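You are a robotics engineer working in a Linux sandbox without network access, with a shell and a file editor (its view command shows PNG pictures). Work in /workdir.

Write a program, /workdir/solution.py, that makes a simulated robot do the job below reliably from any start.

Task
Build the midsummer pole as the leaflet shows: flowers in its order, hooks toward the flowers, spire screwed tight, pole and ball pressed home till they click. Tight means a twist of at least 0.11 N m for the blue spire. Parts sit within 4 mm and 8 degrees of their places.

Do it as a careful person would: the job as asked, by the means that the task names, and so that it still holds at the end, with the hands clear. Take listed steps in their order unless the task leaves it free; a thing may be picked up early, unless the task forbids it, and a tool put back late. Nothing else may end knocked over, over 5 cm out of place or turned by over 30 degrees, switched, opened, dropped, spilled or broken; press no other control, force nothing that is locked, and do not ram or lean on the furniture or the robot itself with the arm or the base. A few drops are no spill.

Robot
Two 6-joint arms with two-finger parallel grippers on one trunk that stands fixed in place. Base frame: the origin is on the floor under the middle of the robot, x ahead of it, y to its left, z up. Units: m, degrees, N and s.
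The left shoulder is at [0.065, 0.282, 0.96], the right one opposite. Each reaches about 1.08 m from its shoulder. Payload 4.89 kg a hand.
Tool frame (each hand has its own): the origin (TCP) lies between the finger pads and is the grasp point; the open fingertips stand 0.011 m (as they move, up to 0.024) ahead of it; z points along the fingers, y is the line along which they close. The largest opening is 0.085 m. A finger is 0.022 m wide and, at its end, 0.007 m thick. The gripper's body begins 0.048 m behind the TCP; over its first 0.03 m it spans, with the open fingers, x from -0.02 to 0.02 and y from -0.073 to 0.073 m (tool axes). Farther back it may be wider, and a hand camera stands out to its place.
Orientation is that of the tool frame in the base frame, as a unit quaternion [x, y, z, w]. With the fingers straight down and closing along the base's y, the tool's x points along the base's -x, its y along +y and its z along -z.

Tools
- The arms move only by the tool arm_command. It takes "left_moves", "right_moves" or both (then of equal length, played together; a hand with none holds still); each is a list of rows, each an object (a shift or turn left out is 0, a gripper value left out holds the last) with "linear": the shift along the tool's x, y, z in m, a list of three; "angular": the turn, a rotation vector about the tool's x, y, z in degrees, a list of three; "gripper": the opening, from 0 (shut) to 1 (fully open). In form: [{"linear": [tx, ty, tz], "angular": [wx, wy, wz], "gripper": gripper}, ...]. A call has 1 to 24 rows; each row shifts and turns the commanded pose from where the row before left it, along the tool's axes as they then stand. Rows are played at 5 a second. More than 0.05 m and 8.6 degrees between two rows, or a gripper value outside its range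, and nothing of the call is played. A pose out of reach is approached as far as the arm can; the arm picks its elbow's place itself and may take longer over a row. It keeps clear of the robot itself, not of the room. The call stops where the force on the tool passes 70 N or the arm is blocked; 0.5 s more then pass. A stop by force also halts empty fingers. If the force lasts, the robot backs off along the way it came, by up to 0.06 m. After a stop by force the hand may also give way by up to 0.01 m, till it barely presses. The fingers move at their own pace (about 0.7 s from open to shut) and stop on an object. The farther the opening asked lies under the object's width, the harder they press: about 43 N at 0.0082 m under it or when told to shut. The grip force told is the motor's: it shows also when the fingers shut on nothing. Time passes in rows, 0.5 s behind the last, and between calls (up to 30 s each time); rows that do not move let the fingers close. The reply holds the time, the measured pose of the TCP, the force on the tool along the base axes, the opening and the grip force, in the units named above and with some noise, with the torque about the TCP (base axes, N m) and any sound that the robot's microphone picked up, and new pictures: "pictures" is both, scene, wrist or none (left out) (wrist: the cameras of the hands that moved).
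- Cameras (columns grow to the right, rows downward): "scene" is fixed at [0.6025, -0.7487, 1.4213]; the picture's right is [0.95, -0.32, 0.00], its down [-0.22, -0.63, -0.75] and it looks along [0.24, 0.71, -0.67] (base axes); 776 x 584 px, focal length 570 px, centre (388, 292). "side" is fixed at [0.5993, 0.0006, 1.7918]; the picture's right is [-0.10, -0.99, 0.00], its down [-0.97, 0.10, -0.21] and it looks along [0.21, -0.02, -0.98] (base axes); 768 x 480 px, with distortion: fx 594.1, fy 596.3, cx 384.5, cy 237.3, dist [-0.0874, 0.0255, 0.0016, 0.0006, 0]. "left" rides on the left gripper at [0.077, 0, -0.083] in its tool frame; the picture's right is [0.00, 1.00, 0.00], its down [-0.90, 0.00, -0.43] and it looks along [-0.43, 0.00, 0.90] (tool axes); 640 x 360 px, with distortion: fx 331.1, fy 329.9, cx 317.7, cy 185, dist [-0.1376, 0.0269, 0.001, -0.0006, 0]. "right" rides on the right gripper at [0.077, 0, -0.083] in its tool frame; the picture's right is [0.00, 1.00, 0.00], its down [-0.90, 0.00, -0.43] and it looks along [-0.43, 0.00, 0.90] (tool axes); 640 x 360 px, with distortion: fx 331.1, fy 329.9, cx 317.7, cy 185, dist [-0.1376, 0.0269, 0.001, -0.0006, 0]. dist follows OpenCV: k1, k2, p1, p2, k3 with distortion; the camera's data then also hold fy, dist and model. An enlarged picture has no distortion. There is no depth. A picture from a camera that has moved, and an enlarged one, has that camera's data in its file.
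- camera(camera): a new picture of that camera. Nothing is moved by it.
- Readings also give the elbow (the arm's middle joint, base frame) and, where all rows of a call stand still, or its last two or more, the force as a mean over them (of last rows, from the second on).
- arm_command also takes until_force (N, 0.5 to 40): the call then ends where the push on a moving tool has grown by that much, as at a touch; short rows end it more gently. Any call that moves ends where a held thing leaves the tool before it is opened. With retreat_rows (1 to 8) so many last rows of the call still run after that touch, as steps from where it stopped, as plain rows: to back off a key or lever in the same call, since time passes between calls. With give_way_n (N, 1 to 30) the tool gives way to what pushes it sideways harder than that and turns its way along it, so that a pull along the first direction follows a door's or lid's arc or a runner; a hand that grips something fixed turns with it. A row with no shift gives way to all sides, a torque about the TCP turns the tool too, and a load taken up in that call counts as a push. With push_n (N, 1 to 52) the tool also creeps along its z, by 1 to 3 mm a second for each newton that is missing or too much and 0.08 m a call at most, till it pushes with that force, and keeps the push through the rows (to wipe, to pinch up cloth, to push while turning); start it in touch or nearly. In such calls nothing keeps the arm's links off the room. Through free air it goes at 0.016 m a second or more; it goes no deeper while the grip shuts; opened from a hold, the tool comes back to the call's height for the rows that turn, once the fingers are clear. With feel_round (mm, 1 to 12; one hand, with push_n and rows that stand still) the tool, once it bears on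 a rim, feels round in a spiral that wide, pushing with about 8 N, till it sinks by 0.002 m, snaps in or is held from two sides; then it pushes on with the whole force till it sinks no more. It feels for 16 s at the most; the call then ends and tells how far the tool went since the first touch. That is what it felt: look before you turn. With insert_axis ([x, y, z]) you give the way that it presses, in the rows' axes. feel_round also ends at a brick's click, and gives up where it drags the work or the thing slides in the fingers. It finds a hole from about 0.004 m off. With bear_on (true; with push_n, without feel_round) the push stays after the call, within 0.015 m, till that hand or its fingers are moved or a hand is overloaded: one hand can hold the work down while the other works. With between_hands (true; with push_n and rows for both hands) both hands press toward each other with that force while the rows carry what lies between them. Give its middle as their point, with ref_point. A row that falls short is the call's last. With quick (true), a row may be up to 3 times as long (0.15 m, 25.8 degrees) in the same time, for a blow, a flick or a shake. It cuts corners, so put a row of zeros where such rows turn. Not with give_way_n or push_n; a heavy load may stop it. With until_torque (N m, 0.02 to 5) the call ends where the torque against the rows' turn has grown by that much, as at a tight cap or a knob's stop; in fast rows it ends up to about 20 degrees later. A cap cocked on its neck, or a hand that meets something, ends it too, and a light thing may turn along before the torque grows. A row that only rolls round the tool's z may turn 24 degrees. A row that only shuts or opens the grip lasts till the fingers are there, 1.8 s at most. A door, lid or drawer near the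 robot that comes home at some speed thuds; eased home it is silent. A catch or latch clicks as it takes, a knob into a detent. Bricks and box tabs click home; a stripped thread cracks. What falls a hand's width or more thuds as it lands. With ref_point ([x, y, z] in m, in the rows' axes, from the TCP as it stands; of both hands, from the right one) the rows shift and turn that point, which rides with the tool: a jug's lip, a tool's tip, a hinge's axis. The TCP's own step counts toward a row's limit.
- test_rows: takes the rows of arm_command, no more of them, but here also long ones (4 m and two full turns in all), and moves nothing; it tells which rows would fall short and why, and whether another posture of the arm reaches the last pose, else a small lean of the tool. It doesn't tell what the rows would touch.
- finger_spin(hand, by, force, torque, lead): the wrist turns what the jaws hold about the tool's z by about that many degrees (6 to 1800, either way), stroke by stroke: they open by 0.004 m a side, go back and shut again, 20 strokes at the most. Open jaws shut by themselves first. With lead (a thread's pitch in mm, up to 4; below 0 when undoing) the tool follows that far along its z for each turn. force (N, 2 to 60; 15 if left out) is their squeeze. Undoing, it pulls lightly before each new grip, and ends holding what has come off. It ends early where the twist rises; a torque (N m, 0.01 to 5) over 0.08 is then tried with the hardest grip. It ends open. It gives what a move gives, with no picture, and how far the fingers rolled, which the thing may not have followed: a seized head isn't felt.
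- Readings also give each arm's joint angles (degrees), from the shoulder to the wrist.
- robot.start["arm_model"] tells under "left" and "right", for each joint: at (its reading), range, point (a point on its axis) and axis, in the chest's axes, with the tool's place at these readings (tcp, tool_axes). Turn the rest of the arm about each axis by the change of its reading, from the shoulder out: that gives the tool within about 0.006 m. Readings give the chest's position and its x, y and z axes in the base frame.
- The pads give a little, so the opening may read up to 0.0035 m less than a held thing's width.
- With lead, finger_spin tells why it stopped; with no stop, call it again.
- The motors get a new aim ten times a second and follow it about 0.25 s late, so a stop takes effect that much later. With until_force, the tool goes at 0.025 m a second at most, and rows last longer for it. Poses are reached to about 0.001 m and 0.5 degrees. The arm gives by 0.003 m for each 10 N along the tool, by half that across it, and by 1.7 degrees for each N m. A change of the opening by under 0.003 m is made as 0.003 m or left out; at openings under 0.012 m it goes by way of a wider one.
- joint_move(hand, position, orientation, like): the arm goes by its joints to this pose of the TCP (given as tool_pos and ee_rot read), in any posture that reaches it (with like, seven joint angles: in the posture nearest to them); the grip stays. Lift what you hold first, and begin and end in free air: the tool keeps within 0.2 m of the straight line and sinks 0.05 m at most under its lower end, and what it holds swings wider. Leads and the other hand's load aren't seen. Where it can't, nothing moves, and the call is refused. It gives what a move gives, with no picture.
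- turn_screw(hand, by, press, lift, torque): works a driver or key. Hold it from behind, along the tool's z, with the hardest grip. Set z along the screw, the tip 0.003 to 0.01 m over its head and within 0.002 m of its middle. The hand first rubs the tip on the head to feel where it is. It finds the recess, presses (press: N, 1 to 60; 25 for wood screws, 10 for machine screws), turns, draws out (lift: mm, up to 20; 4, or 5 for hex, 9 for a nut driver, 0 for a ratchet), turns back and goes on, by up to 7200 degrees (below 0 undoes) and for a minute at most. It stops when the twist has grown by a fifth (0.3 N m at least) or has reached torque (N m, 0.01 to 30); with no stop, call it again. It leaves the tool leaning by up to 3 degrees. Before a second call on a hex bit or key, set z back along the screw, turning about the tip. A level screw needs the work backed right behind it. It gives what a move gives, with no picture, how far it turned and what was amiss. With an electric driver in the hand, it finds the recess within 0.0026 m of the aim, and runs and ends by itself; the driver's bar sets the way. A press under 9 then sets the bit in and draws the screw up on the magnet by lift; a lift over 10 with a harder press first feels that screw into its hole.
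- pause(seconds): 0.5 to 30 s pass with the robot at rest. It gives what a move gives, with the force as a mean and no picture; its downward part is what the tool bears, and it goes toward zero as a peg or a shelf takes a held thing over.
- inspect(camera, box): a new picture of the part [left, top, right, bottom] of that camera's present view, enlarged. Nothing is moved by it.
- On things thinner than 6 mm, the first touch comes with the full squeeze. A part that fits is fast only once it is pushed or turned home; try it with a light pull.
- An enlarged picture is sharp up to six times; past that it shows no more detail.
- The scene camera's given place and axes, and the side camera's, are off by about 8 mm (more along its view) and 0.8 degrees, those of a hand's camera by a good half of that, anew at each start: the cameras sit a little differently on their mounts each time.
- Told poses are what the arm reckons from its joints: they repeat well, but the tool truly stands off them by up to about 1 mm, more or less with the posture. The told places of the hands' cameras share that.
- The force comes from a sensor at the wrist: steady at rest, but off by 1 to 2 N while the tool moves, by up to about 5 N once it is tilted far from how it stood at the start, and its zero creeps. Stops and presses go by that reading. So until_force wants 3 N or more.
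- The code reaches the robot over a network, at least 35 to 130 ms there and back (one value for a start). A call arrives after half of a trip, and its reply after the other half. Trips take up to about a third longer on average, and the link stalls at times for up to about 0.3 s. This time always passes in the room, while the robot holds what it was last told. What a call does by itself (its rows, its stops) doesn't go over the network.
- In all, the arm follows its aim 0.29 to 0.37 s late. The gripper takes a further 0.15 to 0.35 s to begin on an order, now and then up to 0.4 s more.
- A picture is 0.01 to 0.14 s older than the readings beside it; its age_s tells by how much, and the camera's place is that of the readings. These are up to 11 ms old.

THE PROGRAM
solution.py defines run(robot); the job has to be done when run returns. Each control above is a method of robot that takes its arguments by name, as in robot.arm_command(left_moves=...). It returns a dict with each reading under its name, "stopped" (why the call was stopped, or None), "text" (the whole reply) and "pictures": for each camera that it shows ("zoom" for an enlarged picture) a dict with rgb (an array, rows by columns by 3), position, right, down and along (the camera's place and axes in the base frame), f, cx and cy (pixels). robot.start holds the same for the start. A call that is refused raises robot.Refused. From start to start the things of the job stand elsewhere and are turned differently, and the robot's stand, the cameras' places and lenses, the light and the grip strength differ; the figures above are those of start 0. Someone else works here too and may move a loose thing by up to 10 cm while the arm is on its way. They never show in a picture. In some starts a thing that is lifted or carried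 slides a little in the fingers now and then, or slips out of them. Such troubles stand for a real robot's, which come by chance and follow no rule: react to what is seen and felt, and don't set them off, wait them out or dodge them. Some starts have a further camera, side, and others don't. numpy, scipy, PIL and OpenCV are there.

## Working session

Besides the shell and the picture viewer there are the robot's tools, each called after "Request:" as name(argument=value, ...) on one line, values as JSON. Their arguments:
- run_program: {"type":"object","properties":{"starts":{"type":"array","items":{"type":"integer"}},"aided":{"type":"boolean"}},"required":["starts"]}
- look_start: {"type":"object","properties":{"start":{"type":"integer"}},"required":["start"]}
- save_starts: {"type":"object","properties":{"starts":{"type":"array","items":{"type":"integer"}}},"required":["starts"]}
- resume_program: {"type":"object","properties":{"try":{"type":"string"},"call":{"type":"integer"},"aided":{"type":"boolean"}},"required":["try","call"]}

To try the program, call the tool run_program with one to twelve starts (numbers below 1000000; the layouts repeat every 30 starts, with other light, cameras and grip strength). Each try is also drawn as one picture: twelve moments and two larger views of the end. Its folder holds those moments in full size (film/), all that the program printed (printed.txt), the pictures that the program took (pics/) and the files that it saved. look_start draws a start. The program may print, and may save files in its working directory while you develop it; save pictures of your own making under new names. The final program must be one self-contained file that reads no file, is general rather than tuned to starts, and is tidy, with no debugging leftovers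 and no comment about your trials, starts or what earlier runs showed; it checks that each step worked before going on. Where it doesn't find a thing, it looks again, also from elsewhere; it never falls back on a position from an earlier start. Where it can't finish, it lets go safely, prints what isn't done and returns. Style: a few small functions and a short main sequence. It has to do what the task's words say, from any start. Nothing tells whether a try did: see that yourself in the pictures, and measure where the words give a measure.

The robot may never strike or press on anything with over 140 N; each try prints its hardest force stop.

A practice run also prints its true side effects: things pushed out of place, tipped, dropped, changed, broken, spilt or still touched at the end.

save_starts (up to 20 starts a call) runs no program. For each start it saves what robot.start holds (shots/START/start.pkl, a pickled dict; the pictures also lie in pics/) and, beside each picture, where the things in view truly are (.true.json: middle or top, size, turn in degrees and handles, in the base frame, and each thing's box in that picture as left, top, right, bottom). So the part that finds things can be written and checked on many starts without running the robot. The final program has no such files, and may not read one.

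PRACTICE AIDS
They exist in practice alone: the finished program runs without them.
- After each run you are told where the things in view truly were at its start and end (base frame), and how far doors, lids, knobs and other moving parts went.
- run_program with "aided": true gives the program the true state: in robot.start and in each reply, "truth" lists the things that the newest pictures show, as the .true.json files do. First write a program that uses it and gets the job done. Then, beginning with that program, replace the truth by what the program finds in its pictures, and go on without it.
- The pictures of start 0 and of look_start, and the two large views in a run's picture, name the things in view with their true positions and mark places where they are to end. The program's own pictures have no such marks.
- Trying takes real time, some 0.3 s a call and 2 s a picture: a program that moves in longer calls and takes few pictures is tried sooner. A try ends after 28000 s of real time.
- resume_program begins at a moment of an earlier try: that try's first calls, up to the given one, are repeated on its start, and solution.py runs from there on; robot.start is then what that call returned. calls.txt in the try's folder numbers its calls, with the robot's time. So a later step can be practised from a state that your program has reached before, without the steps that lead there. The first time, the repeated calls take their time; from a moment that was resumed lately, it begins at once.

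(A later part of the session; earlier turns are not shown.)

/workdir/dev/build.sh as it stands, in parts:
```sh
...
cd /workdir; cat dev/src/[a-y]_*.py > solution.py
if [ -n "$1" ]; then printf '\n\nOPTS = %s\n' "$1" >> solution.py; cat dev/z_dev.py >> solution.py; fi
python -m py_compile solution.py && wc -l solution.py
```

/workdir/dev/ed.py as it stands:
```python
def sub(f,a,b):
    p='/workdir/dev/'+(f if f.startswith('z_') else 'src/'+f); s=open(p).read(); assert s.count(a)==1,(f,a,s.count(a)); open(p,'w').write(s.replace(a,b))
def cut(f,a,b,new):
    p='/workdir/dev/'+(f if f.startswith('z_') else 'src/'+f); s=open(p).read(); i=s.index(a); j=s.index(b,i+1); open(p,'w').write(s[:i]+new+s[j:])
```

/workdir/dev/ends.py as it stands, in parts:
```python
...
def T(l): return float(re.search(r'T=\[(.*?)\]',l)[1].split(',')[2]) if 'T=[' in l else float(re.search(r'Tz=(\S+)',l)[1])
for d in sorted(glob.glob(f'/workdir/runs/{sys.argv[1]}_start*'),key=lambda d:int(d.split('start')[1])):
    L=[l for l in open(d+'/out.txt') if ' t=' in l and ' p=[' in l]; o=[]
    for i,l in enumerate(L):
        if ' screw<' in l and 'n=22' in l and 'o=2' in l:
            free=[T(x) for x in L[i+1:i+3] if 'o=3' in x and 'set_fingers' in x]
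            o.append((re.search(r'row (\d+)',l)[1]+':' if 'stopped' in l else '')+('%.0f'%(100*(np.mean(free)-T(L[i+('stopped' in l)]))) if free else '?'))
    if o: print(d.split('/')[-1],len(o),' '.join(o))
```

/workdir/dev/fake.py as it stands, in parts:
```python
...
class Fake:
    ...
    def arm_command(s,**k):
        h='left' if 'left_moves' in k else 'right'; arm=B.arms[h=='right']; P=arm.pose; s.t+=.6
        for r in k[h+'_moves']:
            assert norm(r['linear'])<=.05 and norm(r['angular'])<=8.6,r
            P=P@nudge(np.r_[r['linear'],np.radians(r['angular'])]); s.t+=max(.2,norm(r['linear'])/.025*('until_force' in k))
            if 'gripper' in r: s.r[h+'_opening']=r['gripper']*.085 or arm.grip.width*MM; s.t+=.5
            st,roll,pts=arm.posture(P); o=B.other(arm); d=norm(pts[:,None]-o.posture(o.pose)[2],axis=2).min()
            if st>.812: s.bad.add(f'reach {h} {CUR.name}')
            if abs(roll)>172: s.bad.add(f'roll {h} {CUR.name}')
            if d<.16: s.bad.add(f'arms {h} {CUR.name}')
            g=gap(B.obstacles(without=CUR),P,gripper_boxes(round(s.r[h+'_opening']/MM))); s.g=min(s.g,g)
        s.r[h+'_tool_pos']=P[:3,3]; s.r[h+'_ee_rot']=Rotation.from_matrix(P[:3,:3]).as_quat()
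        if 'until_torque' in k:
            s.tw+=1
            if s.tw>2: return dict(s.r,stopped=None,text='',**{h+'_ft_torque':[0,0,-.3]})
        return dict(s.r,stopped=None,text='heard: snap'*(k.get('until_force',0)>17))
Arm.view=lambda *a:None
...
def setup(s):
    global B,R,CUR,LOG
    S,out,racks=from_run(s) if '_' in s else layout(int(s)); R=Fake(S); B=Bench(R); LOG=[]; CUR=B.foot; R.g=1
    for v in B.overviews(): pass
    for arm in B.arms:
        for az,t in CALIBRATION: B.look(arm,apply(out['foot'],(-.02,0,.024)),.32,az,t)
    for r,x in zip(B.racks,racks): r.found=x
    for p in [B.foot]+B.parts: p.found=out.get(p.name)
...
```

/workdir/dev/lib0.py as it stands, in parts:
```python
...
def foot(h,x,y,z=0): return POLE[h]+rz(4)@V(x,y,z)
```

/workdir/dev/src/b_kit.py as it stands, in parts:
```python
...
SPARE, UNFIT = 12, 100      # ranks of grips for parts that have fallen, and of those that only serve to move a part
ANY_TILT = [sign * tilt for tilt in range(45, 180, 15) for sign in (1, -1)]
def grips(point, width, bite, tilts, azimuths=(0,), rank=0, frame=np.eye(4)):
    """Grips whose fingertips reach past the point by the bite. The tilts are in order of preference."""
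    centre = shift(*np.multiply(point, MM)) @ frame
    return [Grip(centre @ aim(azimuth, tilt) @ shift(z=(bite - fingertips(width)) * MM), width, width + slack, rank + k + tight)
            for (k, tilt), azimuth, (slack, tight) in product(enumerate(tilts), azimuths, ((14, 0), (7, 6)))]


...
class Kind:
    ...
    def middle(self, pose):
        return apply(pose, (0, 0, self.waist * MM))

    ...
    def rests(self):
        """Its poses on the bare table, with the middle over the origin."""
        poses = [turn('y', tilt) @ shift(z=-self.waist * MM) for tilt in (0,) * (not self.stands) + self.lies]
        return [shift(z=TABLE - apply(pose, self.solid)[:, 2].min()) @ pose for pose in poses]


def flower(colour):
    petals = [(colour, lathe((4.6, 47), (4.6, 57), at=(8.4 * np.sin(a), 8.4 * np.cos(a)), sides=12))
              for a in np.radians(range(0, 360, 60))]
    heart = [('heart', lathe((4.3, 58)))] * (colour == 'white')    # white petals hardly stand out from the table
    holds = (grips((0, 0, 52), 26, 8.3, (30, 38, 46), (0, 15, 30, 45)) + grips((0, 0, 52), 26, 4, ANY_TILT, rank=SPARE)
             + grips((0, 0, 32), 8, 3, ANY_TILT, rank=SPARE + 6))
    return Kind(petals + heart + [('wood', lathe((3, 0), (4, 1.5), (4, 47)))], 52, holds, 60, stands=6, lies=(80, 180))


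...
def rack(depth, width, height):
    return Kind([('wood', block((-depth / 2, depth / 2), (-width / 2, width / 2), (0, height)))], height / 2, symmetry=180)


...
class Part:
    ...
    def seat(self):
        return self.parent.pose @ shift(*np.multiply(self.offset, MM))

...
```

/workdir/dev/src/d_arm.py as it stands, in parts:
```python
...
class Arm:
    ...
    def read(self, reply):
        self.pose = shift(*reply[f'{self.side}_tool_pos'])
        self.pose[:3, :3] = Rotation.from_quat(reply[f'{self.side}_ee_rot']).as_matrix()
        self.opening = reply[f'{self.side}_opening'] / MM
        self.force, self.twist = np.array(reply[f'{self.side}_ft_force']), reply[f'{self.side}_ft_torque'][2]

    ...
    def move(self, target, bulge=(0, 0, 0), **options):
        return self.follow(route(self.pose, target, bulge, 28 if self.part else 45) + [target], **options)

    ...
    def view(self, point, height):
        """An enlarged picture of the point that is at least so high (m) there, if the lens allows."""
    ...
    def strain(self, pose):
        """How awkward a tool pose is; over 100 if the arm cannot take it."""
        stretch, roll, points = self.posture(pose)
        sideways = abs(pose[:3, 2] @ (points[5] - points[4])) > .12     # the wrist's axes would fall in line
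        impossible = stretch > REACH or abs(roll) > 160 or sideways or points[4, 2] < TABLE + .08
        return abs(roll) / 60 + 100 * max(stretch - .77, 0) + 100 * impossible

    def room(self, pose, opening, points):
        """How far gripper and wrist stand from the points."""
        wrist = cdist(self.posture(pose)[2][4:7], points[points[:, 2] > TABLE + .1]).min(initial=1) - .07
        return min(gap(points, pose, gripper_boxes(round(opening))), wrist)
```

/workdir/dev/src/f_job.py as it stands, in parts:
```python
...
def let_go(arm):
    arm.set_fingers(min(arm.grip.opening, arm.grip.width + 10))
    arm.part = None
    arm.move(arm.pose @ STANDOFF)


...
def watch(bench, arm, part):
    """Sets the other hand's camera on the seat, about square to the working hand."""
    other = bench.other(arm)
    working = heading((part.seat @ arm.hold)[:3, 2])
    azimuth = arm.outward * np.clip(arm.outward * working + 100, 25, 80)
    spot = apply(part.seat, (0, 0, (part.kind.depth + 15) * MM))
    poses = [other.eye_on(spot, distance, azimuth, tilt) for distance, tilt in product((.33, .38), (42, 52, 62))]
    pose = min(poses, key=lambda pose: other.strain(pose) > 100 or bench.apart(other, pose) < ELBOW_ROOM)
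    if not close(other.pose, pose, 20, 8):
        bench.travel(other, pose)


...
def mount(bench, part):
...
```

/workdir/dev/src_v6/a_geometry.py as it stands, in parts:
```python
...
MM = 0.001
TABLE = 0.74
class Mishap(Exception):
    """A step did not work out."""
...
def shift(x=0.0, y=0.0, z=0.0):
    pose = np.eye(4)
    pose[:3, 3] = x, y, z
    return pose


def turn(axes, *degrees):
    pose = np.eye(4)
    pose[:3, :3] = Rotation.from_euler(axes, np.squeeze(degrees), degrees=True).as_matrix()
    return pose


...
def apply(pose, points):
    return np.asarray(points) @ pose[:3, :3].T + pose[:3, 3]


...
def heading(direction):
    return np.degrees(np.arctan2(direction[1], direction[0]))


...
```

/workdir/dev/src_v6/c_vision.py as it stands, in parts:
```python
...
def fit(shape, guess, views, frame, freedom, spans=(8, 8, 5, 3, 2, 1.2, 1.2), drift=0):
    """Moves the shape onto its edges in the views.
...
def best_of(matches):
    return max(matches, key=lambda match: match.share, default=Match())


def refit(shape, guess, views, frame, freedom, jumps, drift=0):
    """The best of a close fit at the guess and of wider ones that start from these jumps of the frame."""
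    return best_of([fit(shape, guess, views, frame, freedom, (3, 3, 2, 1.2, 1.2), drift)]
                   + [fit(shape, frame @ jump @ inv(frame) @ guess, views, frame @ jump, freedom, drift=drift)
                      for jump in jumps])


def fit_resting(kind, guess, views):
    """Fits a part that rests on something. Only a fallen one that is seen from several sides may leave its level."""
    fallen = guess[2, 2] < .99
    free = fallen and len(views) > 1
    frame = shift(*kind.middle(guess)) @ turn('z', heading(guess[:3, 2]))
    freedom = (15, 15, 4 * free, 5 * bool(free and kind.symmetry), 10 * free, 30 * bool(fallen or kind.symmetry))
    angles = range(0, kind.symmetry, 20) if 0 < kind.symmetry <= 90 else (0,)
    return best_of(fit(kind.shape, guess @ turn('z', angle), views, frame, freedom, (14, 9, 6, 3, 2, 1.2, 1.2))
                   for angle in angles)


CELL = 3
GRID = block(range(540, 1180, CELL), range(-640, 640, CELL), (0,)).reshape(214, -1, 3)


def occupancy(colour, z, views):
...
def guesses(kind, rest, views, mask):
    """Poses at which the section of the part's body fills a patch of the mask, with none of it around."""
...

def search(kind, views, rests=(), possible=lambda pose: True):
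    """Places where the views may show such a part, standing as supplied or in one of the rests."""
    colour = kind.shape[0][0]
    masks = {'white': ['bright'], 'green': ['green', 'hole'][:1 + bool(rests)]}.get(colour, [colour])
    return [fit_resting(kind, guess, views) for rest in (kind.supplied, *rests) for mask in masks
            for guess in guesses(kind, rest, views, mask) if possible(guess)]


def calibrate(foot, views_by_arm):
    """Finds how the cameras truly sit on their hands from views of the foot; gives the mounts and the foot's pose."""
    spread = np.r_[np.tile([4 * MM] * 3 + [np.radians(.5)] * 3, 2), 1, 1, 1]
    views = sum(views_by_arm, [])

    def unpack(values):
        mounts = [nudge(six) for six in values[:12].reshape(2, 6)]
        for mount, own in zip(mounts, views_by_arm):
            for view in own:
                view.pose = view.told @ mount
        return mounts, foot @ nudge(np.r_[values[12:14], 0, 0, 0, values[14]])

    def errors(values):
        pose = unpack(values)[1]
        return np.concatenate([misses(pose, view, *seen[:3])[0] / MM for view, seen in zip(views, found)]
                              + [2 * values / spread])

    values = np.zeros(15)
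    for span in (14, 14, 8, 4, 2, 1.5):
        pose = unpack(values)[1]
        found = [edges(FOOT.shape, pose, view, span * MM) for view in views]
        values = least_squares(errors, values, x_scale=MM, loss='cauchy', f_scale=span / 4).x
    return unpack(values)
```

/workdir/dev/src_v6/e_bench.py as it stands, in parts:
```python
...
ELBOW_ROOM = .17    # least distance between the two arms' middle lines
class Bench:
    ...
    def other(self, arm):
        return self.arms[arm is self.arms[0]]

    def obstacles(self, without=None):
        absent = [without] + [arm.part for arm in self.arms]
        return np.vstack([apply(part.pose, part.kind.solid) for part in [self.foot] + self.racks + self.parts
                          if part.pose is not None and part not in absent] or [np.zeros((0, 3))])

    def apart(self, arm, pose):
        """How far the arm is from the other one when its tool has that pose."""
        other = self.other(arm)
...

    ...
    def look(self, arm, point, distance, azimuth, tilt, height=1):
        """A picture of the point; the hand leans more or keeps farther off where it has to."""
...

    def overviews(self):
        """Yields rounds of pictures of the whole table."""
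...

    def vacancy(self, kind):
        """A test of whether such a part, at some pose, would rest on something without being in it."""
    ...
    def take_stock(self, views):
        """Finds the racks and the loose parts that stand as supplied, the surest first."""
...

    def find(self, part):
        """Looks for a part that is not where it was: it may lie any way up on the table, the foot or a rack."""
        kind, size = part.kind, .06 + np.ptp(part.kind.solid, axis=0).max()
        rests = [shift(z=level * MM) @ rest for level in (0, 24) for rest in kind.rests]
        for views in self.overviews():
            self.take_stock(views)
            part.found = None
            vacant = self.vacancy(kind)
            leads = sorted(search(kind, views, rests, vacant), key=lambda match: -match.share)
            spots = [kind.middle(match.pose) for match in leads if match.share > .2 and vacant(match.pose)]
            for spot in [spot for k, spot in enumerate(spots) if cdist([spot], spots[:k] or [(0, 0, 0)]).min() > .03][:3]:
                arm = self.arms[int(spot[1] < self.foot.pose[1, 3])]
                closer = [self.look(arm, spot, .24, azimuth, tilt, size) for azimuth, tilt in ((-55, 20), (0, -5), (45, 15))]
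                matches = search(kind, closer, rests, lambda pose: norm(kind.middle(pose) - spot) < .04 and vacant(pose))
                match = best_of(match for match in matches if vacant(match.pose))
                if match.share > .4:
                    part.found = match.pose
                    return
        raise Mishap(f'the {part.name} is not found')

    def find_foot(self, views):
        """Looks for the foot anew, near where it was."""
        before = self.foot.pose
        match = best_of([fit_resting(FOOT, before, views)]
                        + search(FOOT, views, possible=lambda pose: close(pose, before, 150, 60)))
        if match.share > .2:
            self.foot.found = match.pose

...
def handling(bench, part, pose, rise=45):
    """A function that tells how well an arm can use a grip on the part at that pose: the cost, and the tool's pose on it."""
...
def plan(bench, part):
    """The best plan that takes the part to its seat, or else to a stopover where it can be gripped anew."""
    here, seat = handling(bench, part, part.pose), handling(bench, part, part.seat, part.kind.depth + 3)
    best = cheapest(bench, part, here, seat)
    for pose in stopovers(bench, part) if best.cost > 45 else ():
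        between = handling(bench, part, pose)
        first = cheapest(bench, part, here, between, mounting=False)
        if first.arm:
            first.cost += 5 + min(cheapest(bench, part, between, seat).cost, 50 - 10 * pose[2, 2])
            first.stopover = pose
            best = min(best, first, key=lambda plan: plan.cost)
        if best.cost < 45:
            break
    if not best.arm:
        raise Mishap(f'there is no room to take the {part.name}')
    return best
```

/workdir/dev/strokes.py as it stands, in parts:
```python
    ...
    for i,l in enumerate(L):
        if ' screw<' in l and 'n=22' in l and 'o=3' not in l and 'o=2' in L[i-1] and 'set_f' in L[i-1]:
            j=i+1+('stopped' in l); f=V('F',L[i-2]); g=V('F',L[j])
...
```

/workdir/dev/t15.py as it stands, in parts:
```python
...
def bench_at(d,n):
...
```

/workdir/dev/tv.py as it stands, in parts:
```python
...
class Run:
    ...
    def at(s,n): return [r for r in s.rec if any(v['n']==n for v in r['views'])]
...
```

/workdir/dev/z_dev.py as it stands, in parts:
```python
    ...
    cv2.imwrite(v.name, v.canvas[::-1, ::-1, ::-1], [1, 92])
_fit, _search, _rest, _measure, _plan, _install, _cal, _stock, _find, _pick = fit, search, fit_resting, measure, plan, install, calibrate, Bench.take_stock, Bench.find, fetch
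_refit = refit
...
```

View /workdir/dev/m1.png

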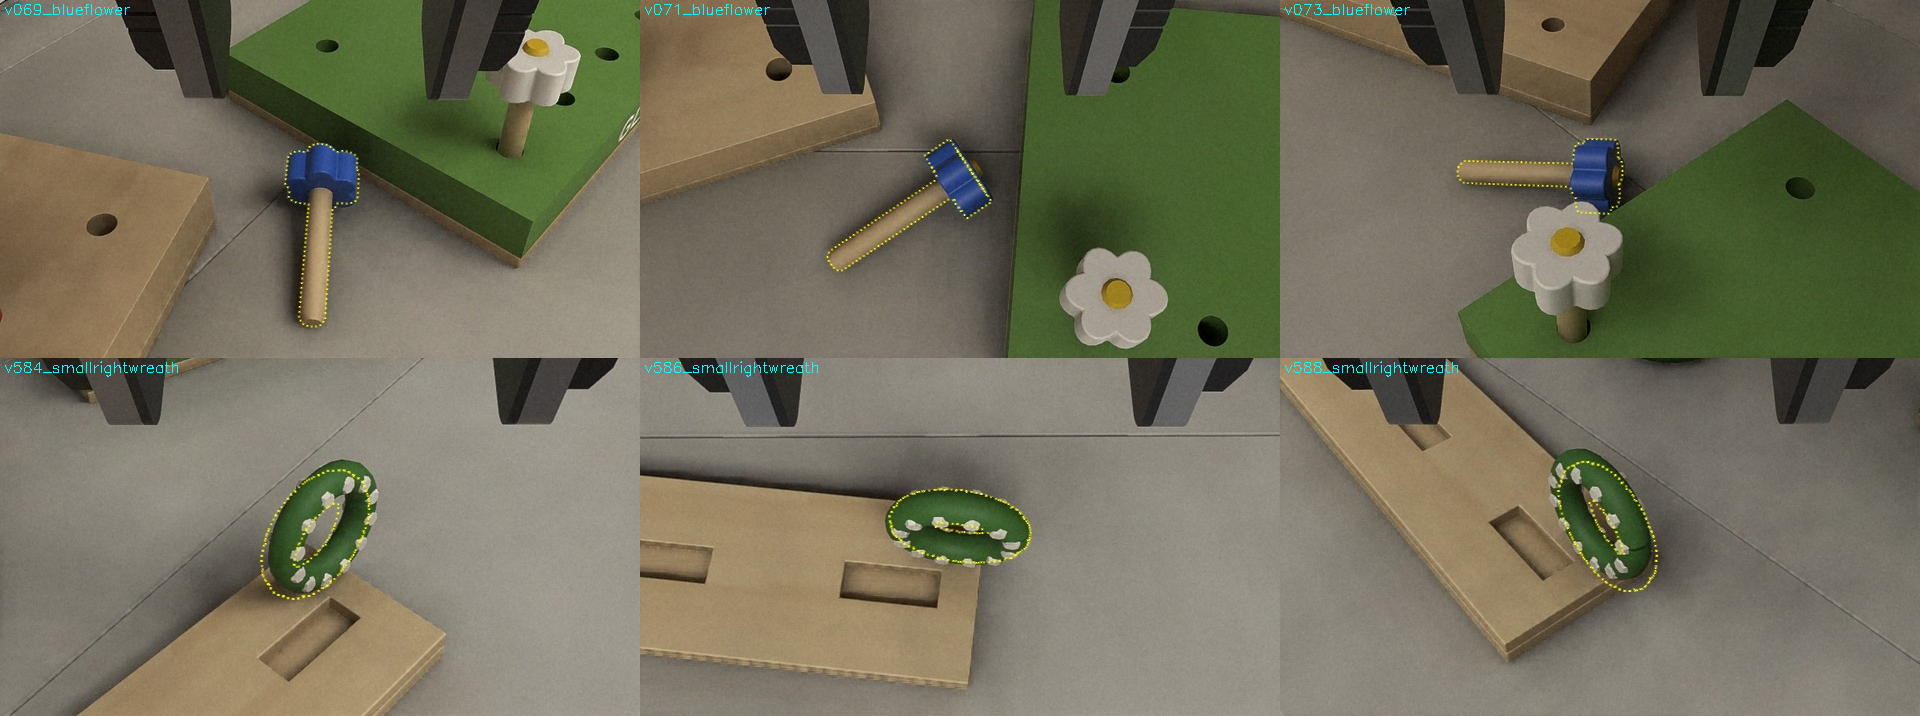

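```bash
cd /workdir/dev; export OMP_NUM_THREADS=1; cat t17.py | head -30; cat > t21.py <<'E'
exec(open('/workdir/dev/t15.py').read().split("if __name__")[0])
def desc(P): z=P[:3,2]; return '%.0f/%.0f%s'%(heading(z),np.degrees(np.arccos(np.clip(-z[2],-1,1))),'^'*int(P[2,0]>0))
R=Run('027_start1'); B=bench_at(R.dir,69); q=R.at(69)[-1]; P=max(q['poses'],key=lambda a:a[1])[0]
part=B.parts[1]; part.found=P; print(part.kind.middle(P),P[:3,:3])
here=handling(B,part,P); seat=handling(B,part,part.seat,21)
pts=np.vstack([B.obstacles(without=part),apply(P,part.kind.solid)])
for g in part.kind.grips:
    if g.rank<SPARE or g.opening-g.width>7: continue
    o=[]
    for arm in B.arms:
        best=max(((arm.room(P@s@g.pose,g.opening,pts)*1000,arm.strain(P@s@g.pose),desc(P@s@g.pose)) for s in part.kind.turns if abs((P@s@g.pose)[2,1])<.3 and (P@s@g.pose)[2,2]<.1),default=None)
        o.append((round(here(arm,g)[0]),round(seat(arm,g)[0]),best and (round(best[0],1),round(best[1]),best[2])))
    print(g.width,desc(g.pose),o)
E
python t21.py
```

```text
# fake runs with one loose part moved by up to 10 cm
exec(open('/workdir/dev/fake.py').read().split("if __name__")[0])
rng=np.random.default_rng(int(sys.argv[1])); N=int(sys.argv[2]); straighten=lambda *a:None; screw=lambda *a:None
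import io,contextlib
for s in sys.argv[3:]:
    setup(s); base={p.name:p.found for p in B.parts}; out=[]
    for k in (10,11,12,13,14):
        for it in range(N):
            for j,p in enumerate(B.parts): p.found,p.placed=base[p.name],j<k
            CUR=B.parts[k]; tree=cKDTree(B.obstacles(without=CUR)[:,:2])
            while 1:
                a=rng.uniform(0,6.283); P=shift(*rng.uniform(.08,.1)*np.array([np.cos(a),np.sin(a)]))@base[CUR.name]@turn('z',rng.uniform(-25,25)); body=apply(P,CUR.kind.solid)[:,:2]
                if tree.query(body)[0].min()>.008 and body[:,0].min()>.6: break
            CUR.found=P; LOG.clear(); R.bad=set(); R.g=1
            for arm in B.arms: arm.part=None; arm.move(arm.home)
            R.bad=set()
            try:
                with contextlib.redirect_stdout(io.StringIO()): mount(B,CUR)
                if R.bad: out.append(f'{CUR.name} {R.bad}')
            except Mishap as e: out.append(f'{CUR.name}@{(P[:2,3]*1000).round()},{yaw_of(P):.0f} gap {tree.query(body)[0].min()*1000:.0f}: {str(e)[:22]} {len(LOG)}')
    print(s,len(out),'of',5*N,out,flush=True)
[0.88 0.11 0.75] [[ 0.46  0.72  0.51]
 [ 0.05  0.56 -0.83]
 [-0.88  0.41  0.23]]
26 0/45 [(100, 4, None), (100, 3, None)]
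26 180/45^ [(100, 4, None), (100, 5, None)]
26 0/60 [(100, 4, None), (100, 3, None)]
26 180/60^ [(100, 4, None), (100, 5, None)]
26 0/75 [(100, 100, None), (100, 100, None)]
26 180/75^ [(100, 100, None), (100, 100, None)]
26 0/90 [(100, 100, None), (100, 100, None)]
26 180/90^ [(100, 100, None), (100, 100, None)]
26 0/105 [(100, 100, None), (100, 100, None)]
26 180/105^ [(100, 100, None), (100, 100, None)]
26 0/120 [(100, 100, None), (100, 100, None)]
26 180/120^ [(100, 100, None), (100, 100, None)]
26 0/135 [(100, 100, None), (100, 100, None)]
26 180/135^ [(100, 100, None), (100, 100, None)]
26 0/150 [(100, 100, None), (100, 100, None)]
26 180/150^ [(100, 100, None), (100, 100, None)]
26 0/165 [(100, 100, None), (100, 100, None)]
26 180/165^ [(100, 100, None), (100, 100, None)]
8 0/45 [(100, 100, None), (100, 100, None)]
8 180/45^ [(100, 100, None), (100, 100, None)]
8 0/60 [(100, 100, None), (100, 100, None)]
8 180/60^ [(100, 100, None), (100, 100, None)]
8 0/75 [(100, 100, None), (100, 100, None)]
8 180/75^ [(100, 100, None), (100, 100, None)]
8 0/90 [(100, 100, None), (100, 100, None)]
8 180/90^ [(100, 100, None), (100, 100, None)]
8 0/105 [(100, 100, None), (100, 100, None)]
8 180/105^ [(100, 100, None), (100, 100, None)]
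8 0/120 [(100, 100, None), (100, 100, None)]
8 180/120^ [(100, 100, None), (100, 100, None)]
8 0/135 [(100, 100, None), (100, 100, None)]
8 180/135^ [(100, 100, None), (100, 100, None)]
8 0/150 [(100, 100, None), (100, 100, None)]
8 180/150^ [(100, 100, None), (100, 100, None)]
8 0/165 [(100, 100, None), (100, 100, None)]
8 180/165^ [(100, 100, None), (100, 100, None)]
```

```bash
cd /workdir/dev; export OMP_NUM_THREADS=1; cat > e1.py <<'E'
from ed import *
sub('b_kit.py',"""    holds = (grips((0, 0, 52), 26, 8.3, (30, 38, 46), (0, 15, 30, 45)) + grips((0, 0, 52), 26, 4, ANY_TILT, rank=SPARE)
             + grips((0, 0, 32), 8, 3, ANY_TILT, rank=SPARE + 6))
""","""    around = range(0, 60, 15)
    holds = (grips((0, 0, 52), 26, 8.3, (30, 38, 46), around) + grips((0, 0, 52), 26, 4, ANY_TILT, around, SPARE)
             + grips((0, 0, 32), 8, 3, ANY_TILT, around, SPARE + 6))
""")
E
python e1.py; cat > t22.py <<'E'
# fake runs with one part fallen near its way:  seed N run part-indices
exec(open('/workdir/dev/fake.py').read().split("if __name__")[0])
rng=np.random.default_rng(int(sys.argv[1])); N=int(sys.argv[2]); screw=lambda b,a,p:let_go(a)
import io,contextlib
setup(sys.argv[3]); base={p.name:p.found for p in B.parts}
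for k in map(int,sys.argv[4:]):
    out=[]; ok=[]; t0=time.time()
    for it in range(N):
        for j,p in enumerate(B.parts): p.found,p.placed=base[p.name],j<k
        for arm in B.arms: arm.part=None; arm.move(arm.home)
        CUR=B.parts[k]; K=CUR.kind; pts=B.obstacles(without=CUR); tree=cKDTree(pts)
        while 1:
            u=rng.uniform(0,1)**1.5; c=(1-u)*base[CUR.name][:2,3]+u*CUR.seat[:2,3]+rng.normal(0,.035,2); j=rng.integers(len(K.rests)); lev=rng.choice([0,0,25.5])
            rest=K.rests[j]; lying=.01<1-abs(rest[2,2])
            mid=shift(z=K.waist*MM); roll=turn('z',rng.uniform(0,360)*(K.symmetry<=90))
            P=shift(*c,lev*MM)@turn('z',rng.uniform(0,360))@rest@roll; body=apply(P,K.solid)
            if tree.query(body)[0].min()<(.004 if not lev else .0015) or body[:,0].min()<.6: continue
            if lev and tree.query([*c,TABLE+.024])[0]>.005: continue
            break
        CUR.found=P; LOG.clear(); R.bad=set(); R.g=1
        try:
            with contextlib.redirect_stdout(io.StringIO()): mount(B,CUR)
            ok.append(len(LOG))
            if R.bad: out.append(f'{R.bad}')
        except Mishap as e: out.append(f'{(K.middle(P)*1000).round()} ax{P[:3,2].round(1)} gap {cKDTree(pts[pts[:,2]>body[:,2].min()+.002]).query(body)[0].min()*1000:.0f}: {str(e)[9:16]} {len(LOG)}')
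    print(CUR.name,f'ok {ok} cpu {(time.time()-t0)/N:.0f}',*out,sep='\n   ',flush=True)
E
(timeout 560 python t22.py 1 10 029_start31 0 3 6 7 9 > /tmp/a.txt 2>&1 &  timeout 560 python t22.py 1 8 029_start33 10 11 12 13 14 15 17 > /tmp/b.txt 2>&1; wait); cat /tmp/a.txt /tmp/b.txt
```

```text
white flower
   ok [2, 2, 2, 2, 2, 1, 2, 3, 2, 1] cpu 54
   {'reach left white flower'}
   {'arms left white flower'}
long bar
   ok [1, 1, 1, 2, 2, 2, 2] cpu 1
   [891. -87. 776.] ax[-0.1 -1.   0. ] gap 2: no room 0
sleeve
   ok [1, 1, 1, 1, 1, 1] cpu 2
   [ 855. -137.  778.] ax[0.5 0.9 0. ] gap 17: no room 0
   [865. -81. 788.] ax[0. 0. 1.] gap 8: no room 0
short bar
   ok [1, 1, 3, 2] cpu 2
   {'reach right short bar'}
   [ 917. -302.  747.] ax[ 0.  0. -1.] gap 39: no room 0
   [ 848. -310.  747.] ax[ 0.  0. -1.] gap 62: no room 0
   [ 859. -276.  747.] ax[ 0. -0. -1.] gap 45: no room 0
   [ 859. -331.  747.] ax[ 0.  0. -1.] gap 88: no room 0
spire
   ok [2, 3, 3, 3, 1, 2, 1] cpu 15
   {'reach right spire'}
   [ 847. -129.  779.] ax[ 0.8 -0.6  0. ] gap 13: no room 0
ball
   ok [1, 1, 1, 2] cpu 2
   [828.  32. 780.] ax[0. 0. 1.] gap 14: no room 0
   [789. -33. 778.] ax[ 0.   0.9 -0.3] gap 3: no room 0
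   [854.  19. 778.] ax[ 0.8  0.4 -0.3] gap 28: no room 0
   [832. -46. 778.] ax[ 0.4 -0.9  0.3] gap 12: no room 0
large left wreath
   ok [1, 1, 1, 1, 1, 1] cpu 3
   [871.  54. 770.] ax[0.1 1.  0. ] gap 6: no room 0
   [829.  71. 770.] ax[-0.7 -0.7  0. ] gap 12: no room 0
small left wreath
   ok [1, 1, 1, 1, 1] cpu 4
   [868.  -7. 770.] ax[-1.  0.  0.] gap 11: no room 0
   [825.  56. 770.] ax[-0.3 -1.   0. ] gap 10: no room 0
   [855. -15. 770.] ax[ 0.9 -0.3  0. ] gap 6: no room 0
```

```bash
cd /workdir/dev; export OMP_NUM_THREADS=1; cat > t23.py <<'E'
# plans for a part lying at a free spot, by heading:  run part-index rest-index x y
exec(open('/workdir/dev/fake.py').read().split("if __name__")[0])
screw=lambda b,a,p:let_go(a)
setup(sys.argv[1]); k=int(sys.argv[2]); base={p.name:p.found for p in B.parts}
for yaw in range(0,360,45):
    for j,p in enumerate(B.parts): p.found,p.placed=base[p.name],j<k
    for arm in B.arms: arm.part=None; arm.move(arm.home)
    CUR=B.parts[k]; K=CUR.kind; CUR.found=shift(float(sys.argv[4]),float(sys.argv[5]))@turn('z',yaw)@K.rests[int(sys.argv[3])]@turn('z',20*(K.symmetry<=90)); LOG.clear(); R.bad=set(); t0=time.time()
    try: mount(B,CUR)
    except Mishap as e: LOG.append(str(e))
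    print(yaw,f'cpu {time.time()-t0:.0f}',R.bad or '',' | '.join(l.split(':',1)[-1] for l in LOG),flush=True)
E
(timeout 500 python t23.py 029_start31 0 0 .77 .12 > /tmp/a.txt 2>&1 &  timeout 500 python t23.py 029_start33 12 2 .82 -.32 > /tmp/b.txt 2>&1; wait); cat /tmp/a.txt /tmp/b.txt
```

```text
0 cpu 0 {'arms left white flower'} l c21 168/21^>39/60
45 cpu 0  l c20 -141/35^>-21/45
90 cpu 1  l c21 -96/35^>-21/45
135 cpu 1  l c21 -51/35^>-21/45
180 cpu 1  l c21 -6/35>-81/45^
225 cpu 1 {'arms left white flower'} l c23 33/21^>39/60
270 cpu 1  l c19 84/35^>-21/45
315 cpu 1 {'arms left white flower'} l c21 123/21^>39/60
0 cpu 1  there is no room to take the short bar
45 cpu 1  there is no room to take the short bar
90 cpu 1  there is no room to take the short bar
135 cpu 7  r c68 -45/50>150/40^ via [ 0.76 -0.36] yaw150 up0 | r c24 -30/55^>0/35 via [ 0.75 -0.36] yaw-0 up1 | r c5 90/45^>95/45^
180 cpu 6  r c67 0/50>150/40^ via [ 0.76 -0.36] yaw150 up0 | r c24 -30/55^>0/35 via [ 0.75 -0.36] yaw-0 up1 | r c5 90/45^>95/45^
225 cpu 8  r c68 45/50>150/40^ via [ 0.76 -0.36] yaw150 up0 | r c24 -30/55^>0/35 via [ 0.75 -0.36] yaw-0 up1 | r c5 90/45^>95/45^
270 cpu 8 {'reach right short bar'} r c68 90/50^>0/40 via [ 0.74 -0.28] yaw-0 up0 | r c26 180/40^>0/50 via [ 0.75 -0.28] yaw-0 up1 | r c6 90/45^>95/45^
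315 cpu 4 {'reach right short bar'} r c68 135/35^>0/55 via [ 0.74 -0.28] yaw-0 up0 | r c26 180/40^>0/50 via [ 0.75 -0.28] yaw-0 up1 | r c6 90/45^>95/45^
```

```bash
cd /workdir/dev; export OMP_NUM_THREADS=1; cat > e1.py <<'E'
from ed import *
cut('c_vision.py','def fit_resting(','CELL = 3','''def fit_resting(kind, guess, views):
    """Fits a part that rests on something, by sliding and turning it there."""
    freedom = (15, 15, 0, 0, 0, 30 * bool(kind.symmetry or guess[2, 2] < .99))
    angles = range(0, kind.symmetry, 20) if 0 < kind.symmetry <= 90 else (0,)
    return best_of(fit(kind.shape, guess @ turn('z', angle), views, shift(*kind.middle(guess)), freedom,
                       (14, 9, 6, 3, 2, 1.2, 1.2)) for angle in angles)


def fit_freely(kind, guess, views):
    """Fits a part that may lean or perch, from views of several sides."""
    return refit(kind.shape, guess, views, shift(*kind.middle(guess)), (10, 10, 10, 15, 15, 15),
                 [shift(z=rise * MM) for rise in (-6, 0, 6, 12)])


''')
cut('e_bench.py','    def find(self, part):','    def find_foot','''    def find(self, part):
        """Looks for a part that is not where it was: it may lie any way up on the table, the foot or a rack."""
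        kind, size = part.kind, .06 + np.ptp(part.kind.solid, axis=0).max()
        rests = [shift(z=level * MM) @ rest for level in (0, 24) for rest in kind.rests]
        for views in self.overviews():
            self.take_stock(views)
            part.found = None
            vacant = self.vacancy(kind)
            spots = [kind.middle(lead.pose) for lead in search(kind, views, rests, vacant) if lead.share > .2]
            for spot in [spot for k, spot in enumerate(spots) if cdist([spot], spots[:k] or [(0, 0, 0)]).min() > .03][:3]:
                arm = self.arms[int(spot[1] < self.foot.pose[1, 3])]
                closer = [self.look(arm, spot, .24, azimuth, tilt, size) for azimuth, tilt in ((-55, 20), (0, -5), (45, 15))]
                leads = search(kind, closer, rests, lambda pose: norm(kind.middle(pose) - spot) < .04 and vacant(pose))
                match = best_of(fit_freely(kind, lead.pose, closer) for lead in leads[:5])
                if match.share > .42:
                    part.found = match.pose
                    return
        raise Mishap(f'the {part.name} is not found')

''')
cut('c_vision.py','def search(','def calibrate','''def search(kind, views, rests=(), possible=lambda pose: True):
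    """Places where the views may show such a part, standing as supplied or in one of the rests; the best first."""
    colour = kind.shape[0][0]
    masks = {'white': ['bright'], 'green': ['green', 'hole'][:1 + bool(rests)]}.get(colour, [colour])
    matches = [fit_resting(kind, guess, views) for rest in (kind.supplied, *rests) for mask in masks
               for guess in guesses(kind, rest, views, mask) if possible(guess)]
    return sorted((match for match in matches if possible(match.pose)), key=lambda match: -match.share)


''')
sub('f_job.py',"""product((.33, .38), (42, 52, 62))]
    pose = min(poses, key=lambda pose: other.strain(pose) > 100 or bench.apart(other, pose) < ELBOW_ROOM)
""","""product((.33, .38, .45), (42, 52, 62))]
    pose = max(poses, key=lambda pose: min(bench.apart(other, pose), ELBOW_ROOM) - (other.strain(pose) > 100))
""")
sub('e_bench.py',"        if best.cost < 45:\n","        if best.cost < 50:\n")
E
python e1.py; cat > t24.py <<'E'
# re-run all recorded close searches with the present code
exec(open('/workdir/dev/t15.py').read().split("if __name__")[0])
for name in sys.argv[1:]:
    R=Run(name); seen=set()
    for q in R.rec:
        if q['what']!='search' or len(q['views'])!=3 or not q['poses']: continue
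        old,sh=max(q['poses'],key=lambda a:a[1]); n=q['views'][0]['n']; B=bench_at(R.dir,n); part=[p for p in B.parts if p.name==q['part']][0]; K=part.kind
        key=(q['part'],*(K.middle(old)*30).round())
        if key in seen: continue
        seen.add(key); part.found=None; V=[R.view(m) for m in q['views']]; vac=B.vacancy(K); spot=K.middle(old); t=time.time()
        rests=[shift(z=l*MM)@r for l in (0,24) for r in K.rests]
        L=search(K,V,rests,lambda p: norm(K.middle(p)-spot)<.04 and vac(p)); m=best_of(fit_freely(K,l.pose,V) for l in L[:5])
        print(name,n,q['part'],'old',(spot*1000).round(),old[:3,2],'%.2f'%sh,'| new',*(('%.2f'%L[0].share,(K.middle(m.pose)*1000).round(),m.pose[:3,2],'%.2f'%m.share,vac(m.pose)) if L else ()),'cpu %.0f'%(time.time()-t),flush=True)
E
cd ../runs; D=$(grep -l "  search \[[0-9]*, [0-9]*, [0-9]*\]" 02[4579]*/out.txt | sed 's/.out.txt//' | grep -v "029_start[34][1347]"); echo $D; cd ../dev; set -- $D; (timeout 560 python t24.py $(echo $D | tr ' ' '\n' | sed -n '1~2p') > /tmp/a.txt 2>&1 & timeout 560 python t24.py $(echo $D | tr ' ' '\n' | sed -n '2~2p') > /tmp/b.txt 2>&1; wait); cat /tmp/a.txt /tmp/b.txt | cut -c1-190
```

```text
027_start0 027_start1 027_start11 027_start2 027_start4 027_start5 027_start9 029_start39 029_start49
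027_start0 240 sleeve old [838. -79. 776.] [-0.05  1.   -0.04] 0.20 | new 0.18 [834. -75. 784.] [-0.04  1.   -0.04] 0.34 False cpu 1
027_start0 247 sleeve old [ 871. -211.  763.] [-0. -0.  1.] 0.64 | new 0.64 [ 871. -211.  764.] [-0.01 -0.01  1.  ] 0.66 True cpu 1
027_start11 301 spire old [787. -47. 768.] [ 0.89 -0.45 -0.11] 0.35 | new cpu 1
027_start11 308 spire old [803.   0. 769.] [-0.9   0.41  0.12] 0.35 | new cpu 0
027_start11 315 spire old [889. -94. 759.] [-0.28  0.14 -0.95] 0.30 | new cpu 0
027_start11 334 spire old [905. -36. 770.] [-0.5   0.27 -0.82] 0.20 | new cpu 1
027_start11 341 spire old [791. -55. 771.] [-0.91  0.4   0.12] 0.25 | new cpu 1
027_start11 422 large left wreath old [721. 361. 771.] [ 0. -0.  1.] 0.66 | new 0.08 [710. 373. 770.] [-0.34  0.02  0.94] 0.18 True cpu 2
027_start11 474 large right wreath old [771.  58. 745.] [1.   0.02 0.02] 0.69 | new 0.67 [771.  58. 745.] [1.   0.   0.03] 0.68 True cpu 3
027_start11 584 small right wreath old [710. 125. 766.] [-0. -0.  1.] 0.38 | new 0.38 [707. 125. 772.] [-0.02 -0.    1.  ] 0.64 True cpu 3
027_start11 590 small right wreath old [1084.  188.  766.] [-0.  0.  1.] 0.21 | new 0.21 [1084.  190.  766.] [-0.34 -0.01  0.94] 0.30 True cpu 3
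027_start11 596 small right wreath old [ 717. -125.  748.] [0.96 0.05 0.28] 0.29 | new 0.29 [ 713. -117.  757.] [ 0.22 -0.51  0.83] 0.35 True cpu 3
027_start11 621 small right wreath old [1109.   54.  766.] [0. 0. 1.] 0.30 | new 0.30 [1107.   54.  758.] [0.08 0.01 1.  ] 0.37 True cpu 2
027_start11 627 small right wreath old [1125. -550.  766.] [0. 0. 1.] 0.00 | new 0.00 [1125. -550.  766.] [0. 0. 1.] 0.00 True cpu 1
027_start11 689 small right wreath old [1141.  129.  746.] [0.94 0.32 0.09] 0.19 | new 0.16 [1146.  128.  755.] [0.88 0.41 0.26] 0.21 True cpu 3
027_start11 749 small right wreath old [855.  78. 752.] [0.75 0.66 0.11] 0.12 | new 0.11 [857.  77. 752.] [0.79 0.56 0.24] 0.13 False cpu 3
027_start11 773 small right wreath old [1125. -553.  766.] [0. 0. 1.] 0.00 | new 0.00 [1125. -553.  766.] [0. 0. 1.] 0.00 True cpu 1
027_start11 779 small right wreath old [816. 202. 749.] [ 0.92 -0.02  0.38] 0.28 | new 0.24 [811. 192. 760.] [0.22 0.26 0.94] 0.35 True cpu 3
027_start11 836 small right wreath old [1105.  186.  748.] [ 0.98  0.   -0.19] 0.24 | new 0.20 [1083.  189.  769.] [-0.23 -0.05  0.97] 0.28 True cpu 3
027_start4 250 short bar old [ 749. -306.  747.] [-0.  0.  1.] 0.87 | new 0.87 [ 749. -306.  746.] [0.01 0.   1.  ] 0.84 True cpu 3
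027_start4 281 short bar old [ 767. -265.  747.] [-0.  0.  1.] 0.89 | new 0.89 [ 768. -265.  746.] [ 0.01 -0.    1.  ] 0.85 True cpu 3
027_start4 329 spire old [692. -90. 750.] [ 0. -0.  1.] 0.80 | new 0.80 [692. -90. 750.] [ 0.   -0.01  1.  ] 0.81 True cpu 1
027_start9 368 spire old [787. -49. 771.] [-0.92  0.37  0.13] 0.30 | new cpu 1
027_start9 375 spire old [661. 122. 772.] [ 0.99 -0.    0.16] 0.20 | new cpu 1
027_start9 381 spire old [810.  -7. 772.] [ 0.94 -0.33 -0.07] 0.34 | new cpu 1
027_start9 412 spire old [918. -39. 759.] [-0.46  0.17 -0.87] 0.23 | new cpu 1
029_start49 419 spire old [869.  24. 784.] [-0.21  0.97  0.08] 0.18 | new 0.14 [869.  41. 786.] [-0.43 -0.57  0.7 ] 0.30 False cpu 1
029_start49 437 spire old [872.  33. 781.] [-0.01  0.95 -0.3 ] 0.17 | new 0.16 [869.  41. 787.] [-0.37 -0.65  0.67] 0.19 False cpu 1
027_start1 69 blue flower old [882. 108. 755.] [ 0.51 -0.83  0.23] 0.71 | new 0.64 [882. 108. 754.] [ 0.52 -0.83  0.22] 0.73 True cpu 2
027_start1 185 left birch old [ 787. -352.  755.] [ 0.93  0.37 -0.01] 0.68 | new 0.27 [ 787. -352.  755.] [ 0.93  0.37 -0.01] 0.69 True cpu 1
027_start1 219 right birch old [ 958. -325.  814.] [ 0. -0.  1.] 0.62 | new 0.62 [ 958. -325.  813.] [0.02 0.01 1.  ] 0.72 True cpu 1
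027_start2 223 long bar old [ 741. -241.  747.] [-0. -0.  1.] 0.86 | new 0.86 [ 741. -241.  747.] [ 0.   -0.01  1.  ] 0.86 True cpu 4
027_start5 231 sleeve old [ 880. -450.  763.] [-0. -0.  1.] 0.86 | new 0.86 [ 880. -450.  763.] [-0.01 -0.    1.  ] 0.86 True cpu 1
027_start5 410 ball old [857.  -4. 796.] [ 0.44 -0.31 -0.84] 0.50 | new 0.28 [875.  -1. 776.] [ 0.64  0.67 -0.39] 0.31 True cpu 1
029_start39 166 left birch old [ 971. -253.  814.] [-0.  0.  1.] 0.60 | new 0.11 [ 989. -256.  785.] [ 0.99 -0.12 -0.  ] 0.17 True cpu 1
029_start39 293 short bar old [ 839. -286.  747.] [-0. -0.  1.] 0.77 | new 0.77 [ 840. -286.  747.] [-0.03 -0.01  1.  ] 0.81 True cpu 3
029_start39 331 spire old [677. -18. 750.] [ 0. -0.  1.] 0.89 | new 0.89 [677. -18. 750.] [ 0. -0.  1.] 0.89 True cpu 1
029_start39 511 spire old [831.  27. 783.] [-0.22  0.97 -0.03] 0.14 | new 0.17 [829.  37. 787.] [-0.4  -0.61  0.68] 0.24 False cpu 1
029_start39 548 spire old [829.  21. 784.] [-0.28  0.95  0.13] 0.17 | new 0.14 [830.  29. 780.] [-0.17  0.02  0.99] 0.27 True cpu 1
```

```bash
cd /workdir/dev; sed -i 's/if match.share > .42:/if match.share > .45:/' src/e_bench.py; sed -i "s/    for _ in range(3):\n        twists//" src/f_job.py; python - <<'E'
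from ed import *
sub('fake.py'.join(['z_','']).replace('z_fake.py','z_dev.py'),"_fit, _search,","_fit, _search,")
s=open('fake.py').read()
s=s.replace("""            if s.tw>2: return dict(s.r,stopped=None,text='',**{h+'_ft_torque':[0,0,-.3]})
""","""            if s.tw>2: return dict(s.r,stopped='x',text='')
        if len(k[h+'_moves'])==2 and s.tw>2: return dict(s.r,stopped=None,text='',**{h+'_ft_torque':[0,0,.3]})
""")
open('fake.py','w').write(s)
s=open('ends.py').read()
s=s.replace("' screw<' in l","(' screw<' in l or ' stroke<' in l)").replace("100*(np.mean(free)-T(L[i+('stopped' in l)]))","100*(T(L[i+('stopped' in l)])-np.mean(free))")
open('ends.py','w').write(s)
s=open('strokes.py').read().replace("' screw<' in l","(' screw<' in l or ' stroke<' in l)"); open('strokes.py','w').write(s)
E
OMP_NUM_THREADS=1 python fake.py 029_start37 | cut -c1-700; ./build.sh "dict(go_on=1, drop={32:{'blue':[.05,60],'sleeve':[.1,80],'spire':[.1,80]}, 34:{'pink':[.1,70],'pole':[.2,50],'small left':.1}, 35:{'white':.3,'long bar':.45,'large right':.4}, 36:{'orange':.5,'ball':.02,'short bar':.5}, 38:{'red':.02,'left birch':.02,'large left':.02,'pole':.02}, 40:{'sleeve':.55,'small right':.5,'purple':.15}})"
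```

```text
Trouble: there is no grip to mount the short bar with.
Trouble: there is no grip to mount the short bar with.
Trouble: there is no grip to mount the short bar with.
Trouble: there is no grip to mount the short bar with.
Trouble: there is no grip to mount the short bar with.
029_start37 sim 994 cpu 25 set() white f:l c3 -1/30>-30/30 g11 | blue fl:l c3 -29/30>-60/30 g6 | yellow :l c2 29/30>-60/30 g6 | pink fl:l c4 -32/30>-60/30 g6 | red flo:l c3 -29/30>-60/30 g6 | purple :l c3 30/30>-60/30 g6 | orange :l c3 32/30>-60/30 g6 | left bi:r c2 0/35>15/35 g14 | right b:r c2 -15/35>15/35 g17 | pole:r c1 3/46>15/46 g23 | long ba:l c17 -84/45^>-75/45^ g5 | sleeve:r c1 -15/35>15/35 g6 | short b:r c49 78/55^>90/55^ via [ 0.8  -0.32] yaw-0 up1 | short b:r c49 90/55^>90/55^ via [ 0.8  -0.32] yaw-0 up1 | short b:r c49 90/55^>90/55^ via [ 0.8  -0.32] yaw-0 up1 | short b:r c49 90/55^>90/55^ via [ 0.8  -0.32] yaw-0 up1 | short b:r c49 90/55^>90/55^ via [ 0.8  -0.32] yaw-0 up1 | sh
1338 solution.py
```

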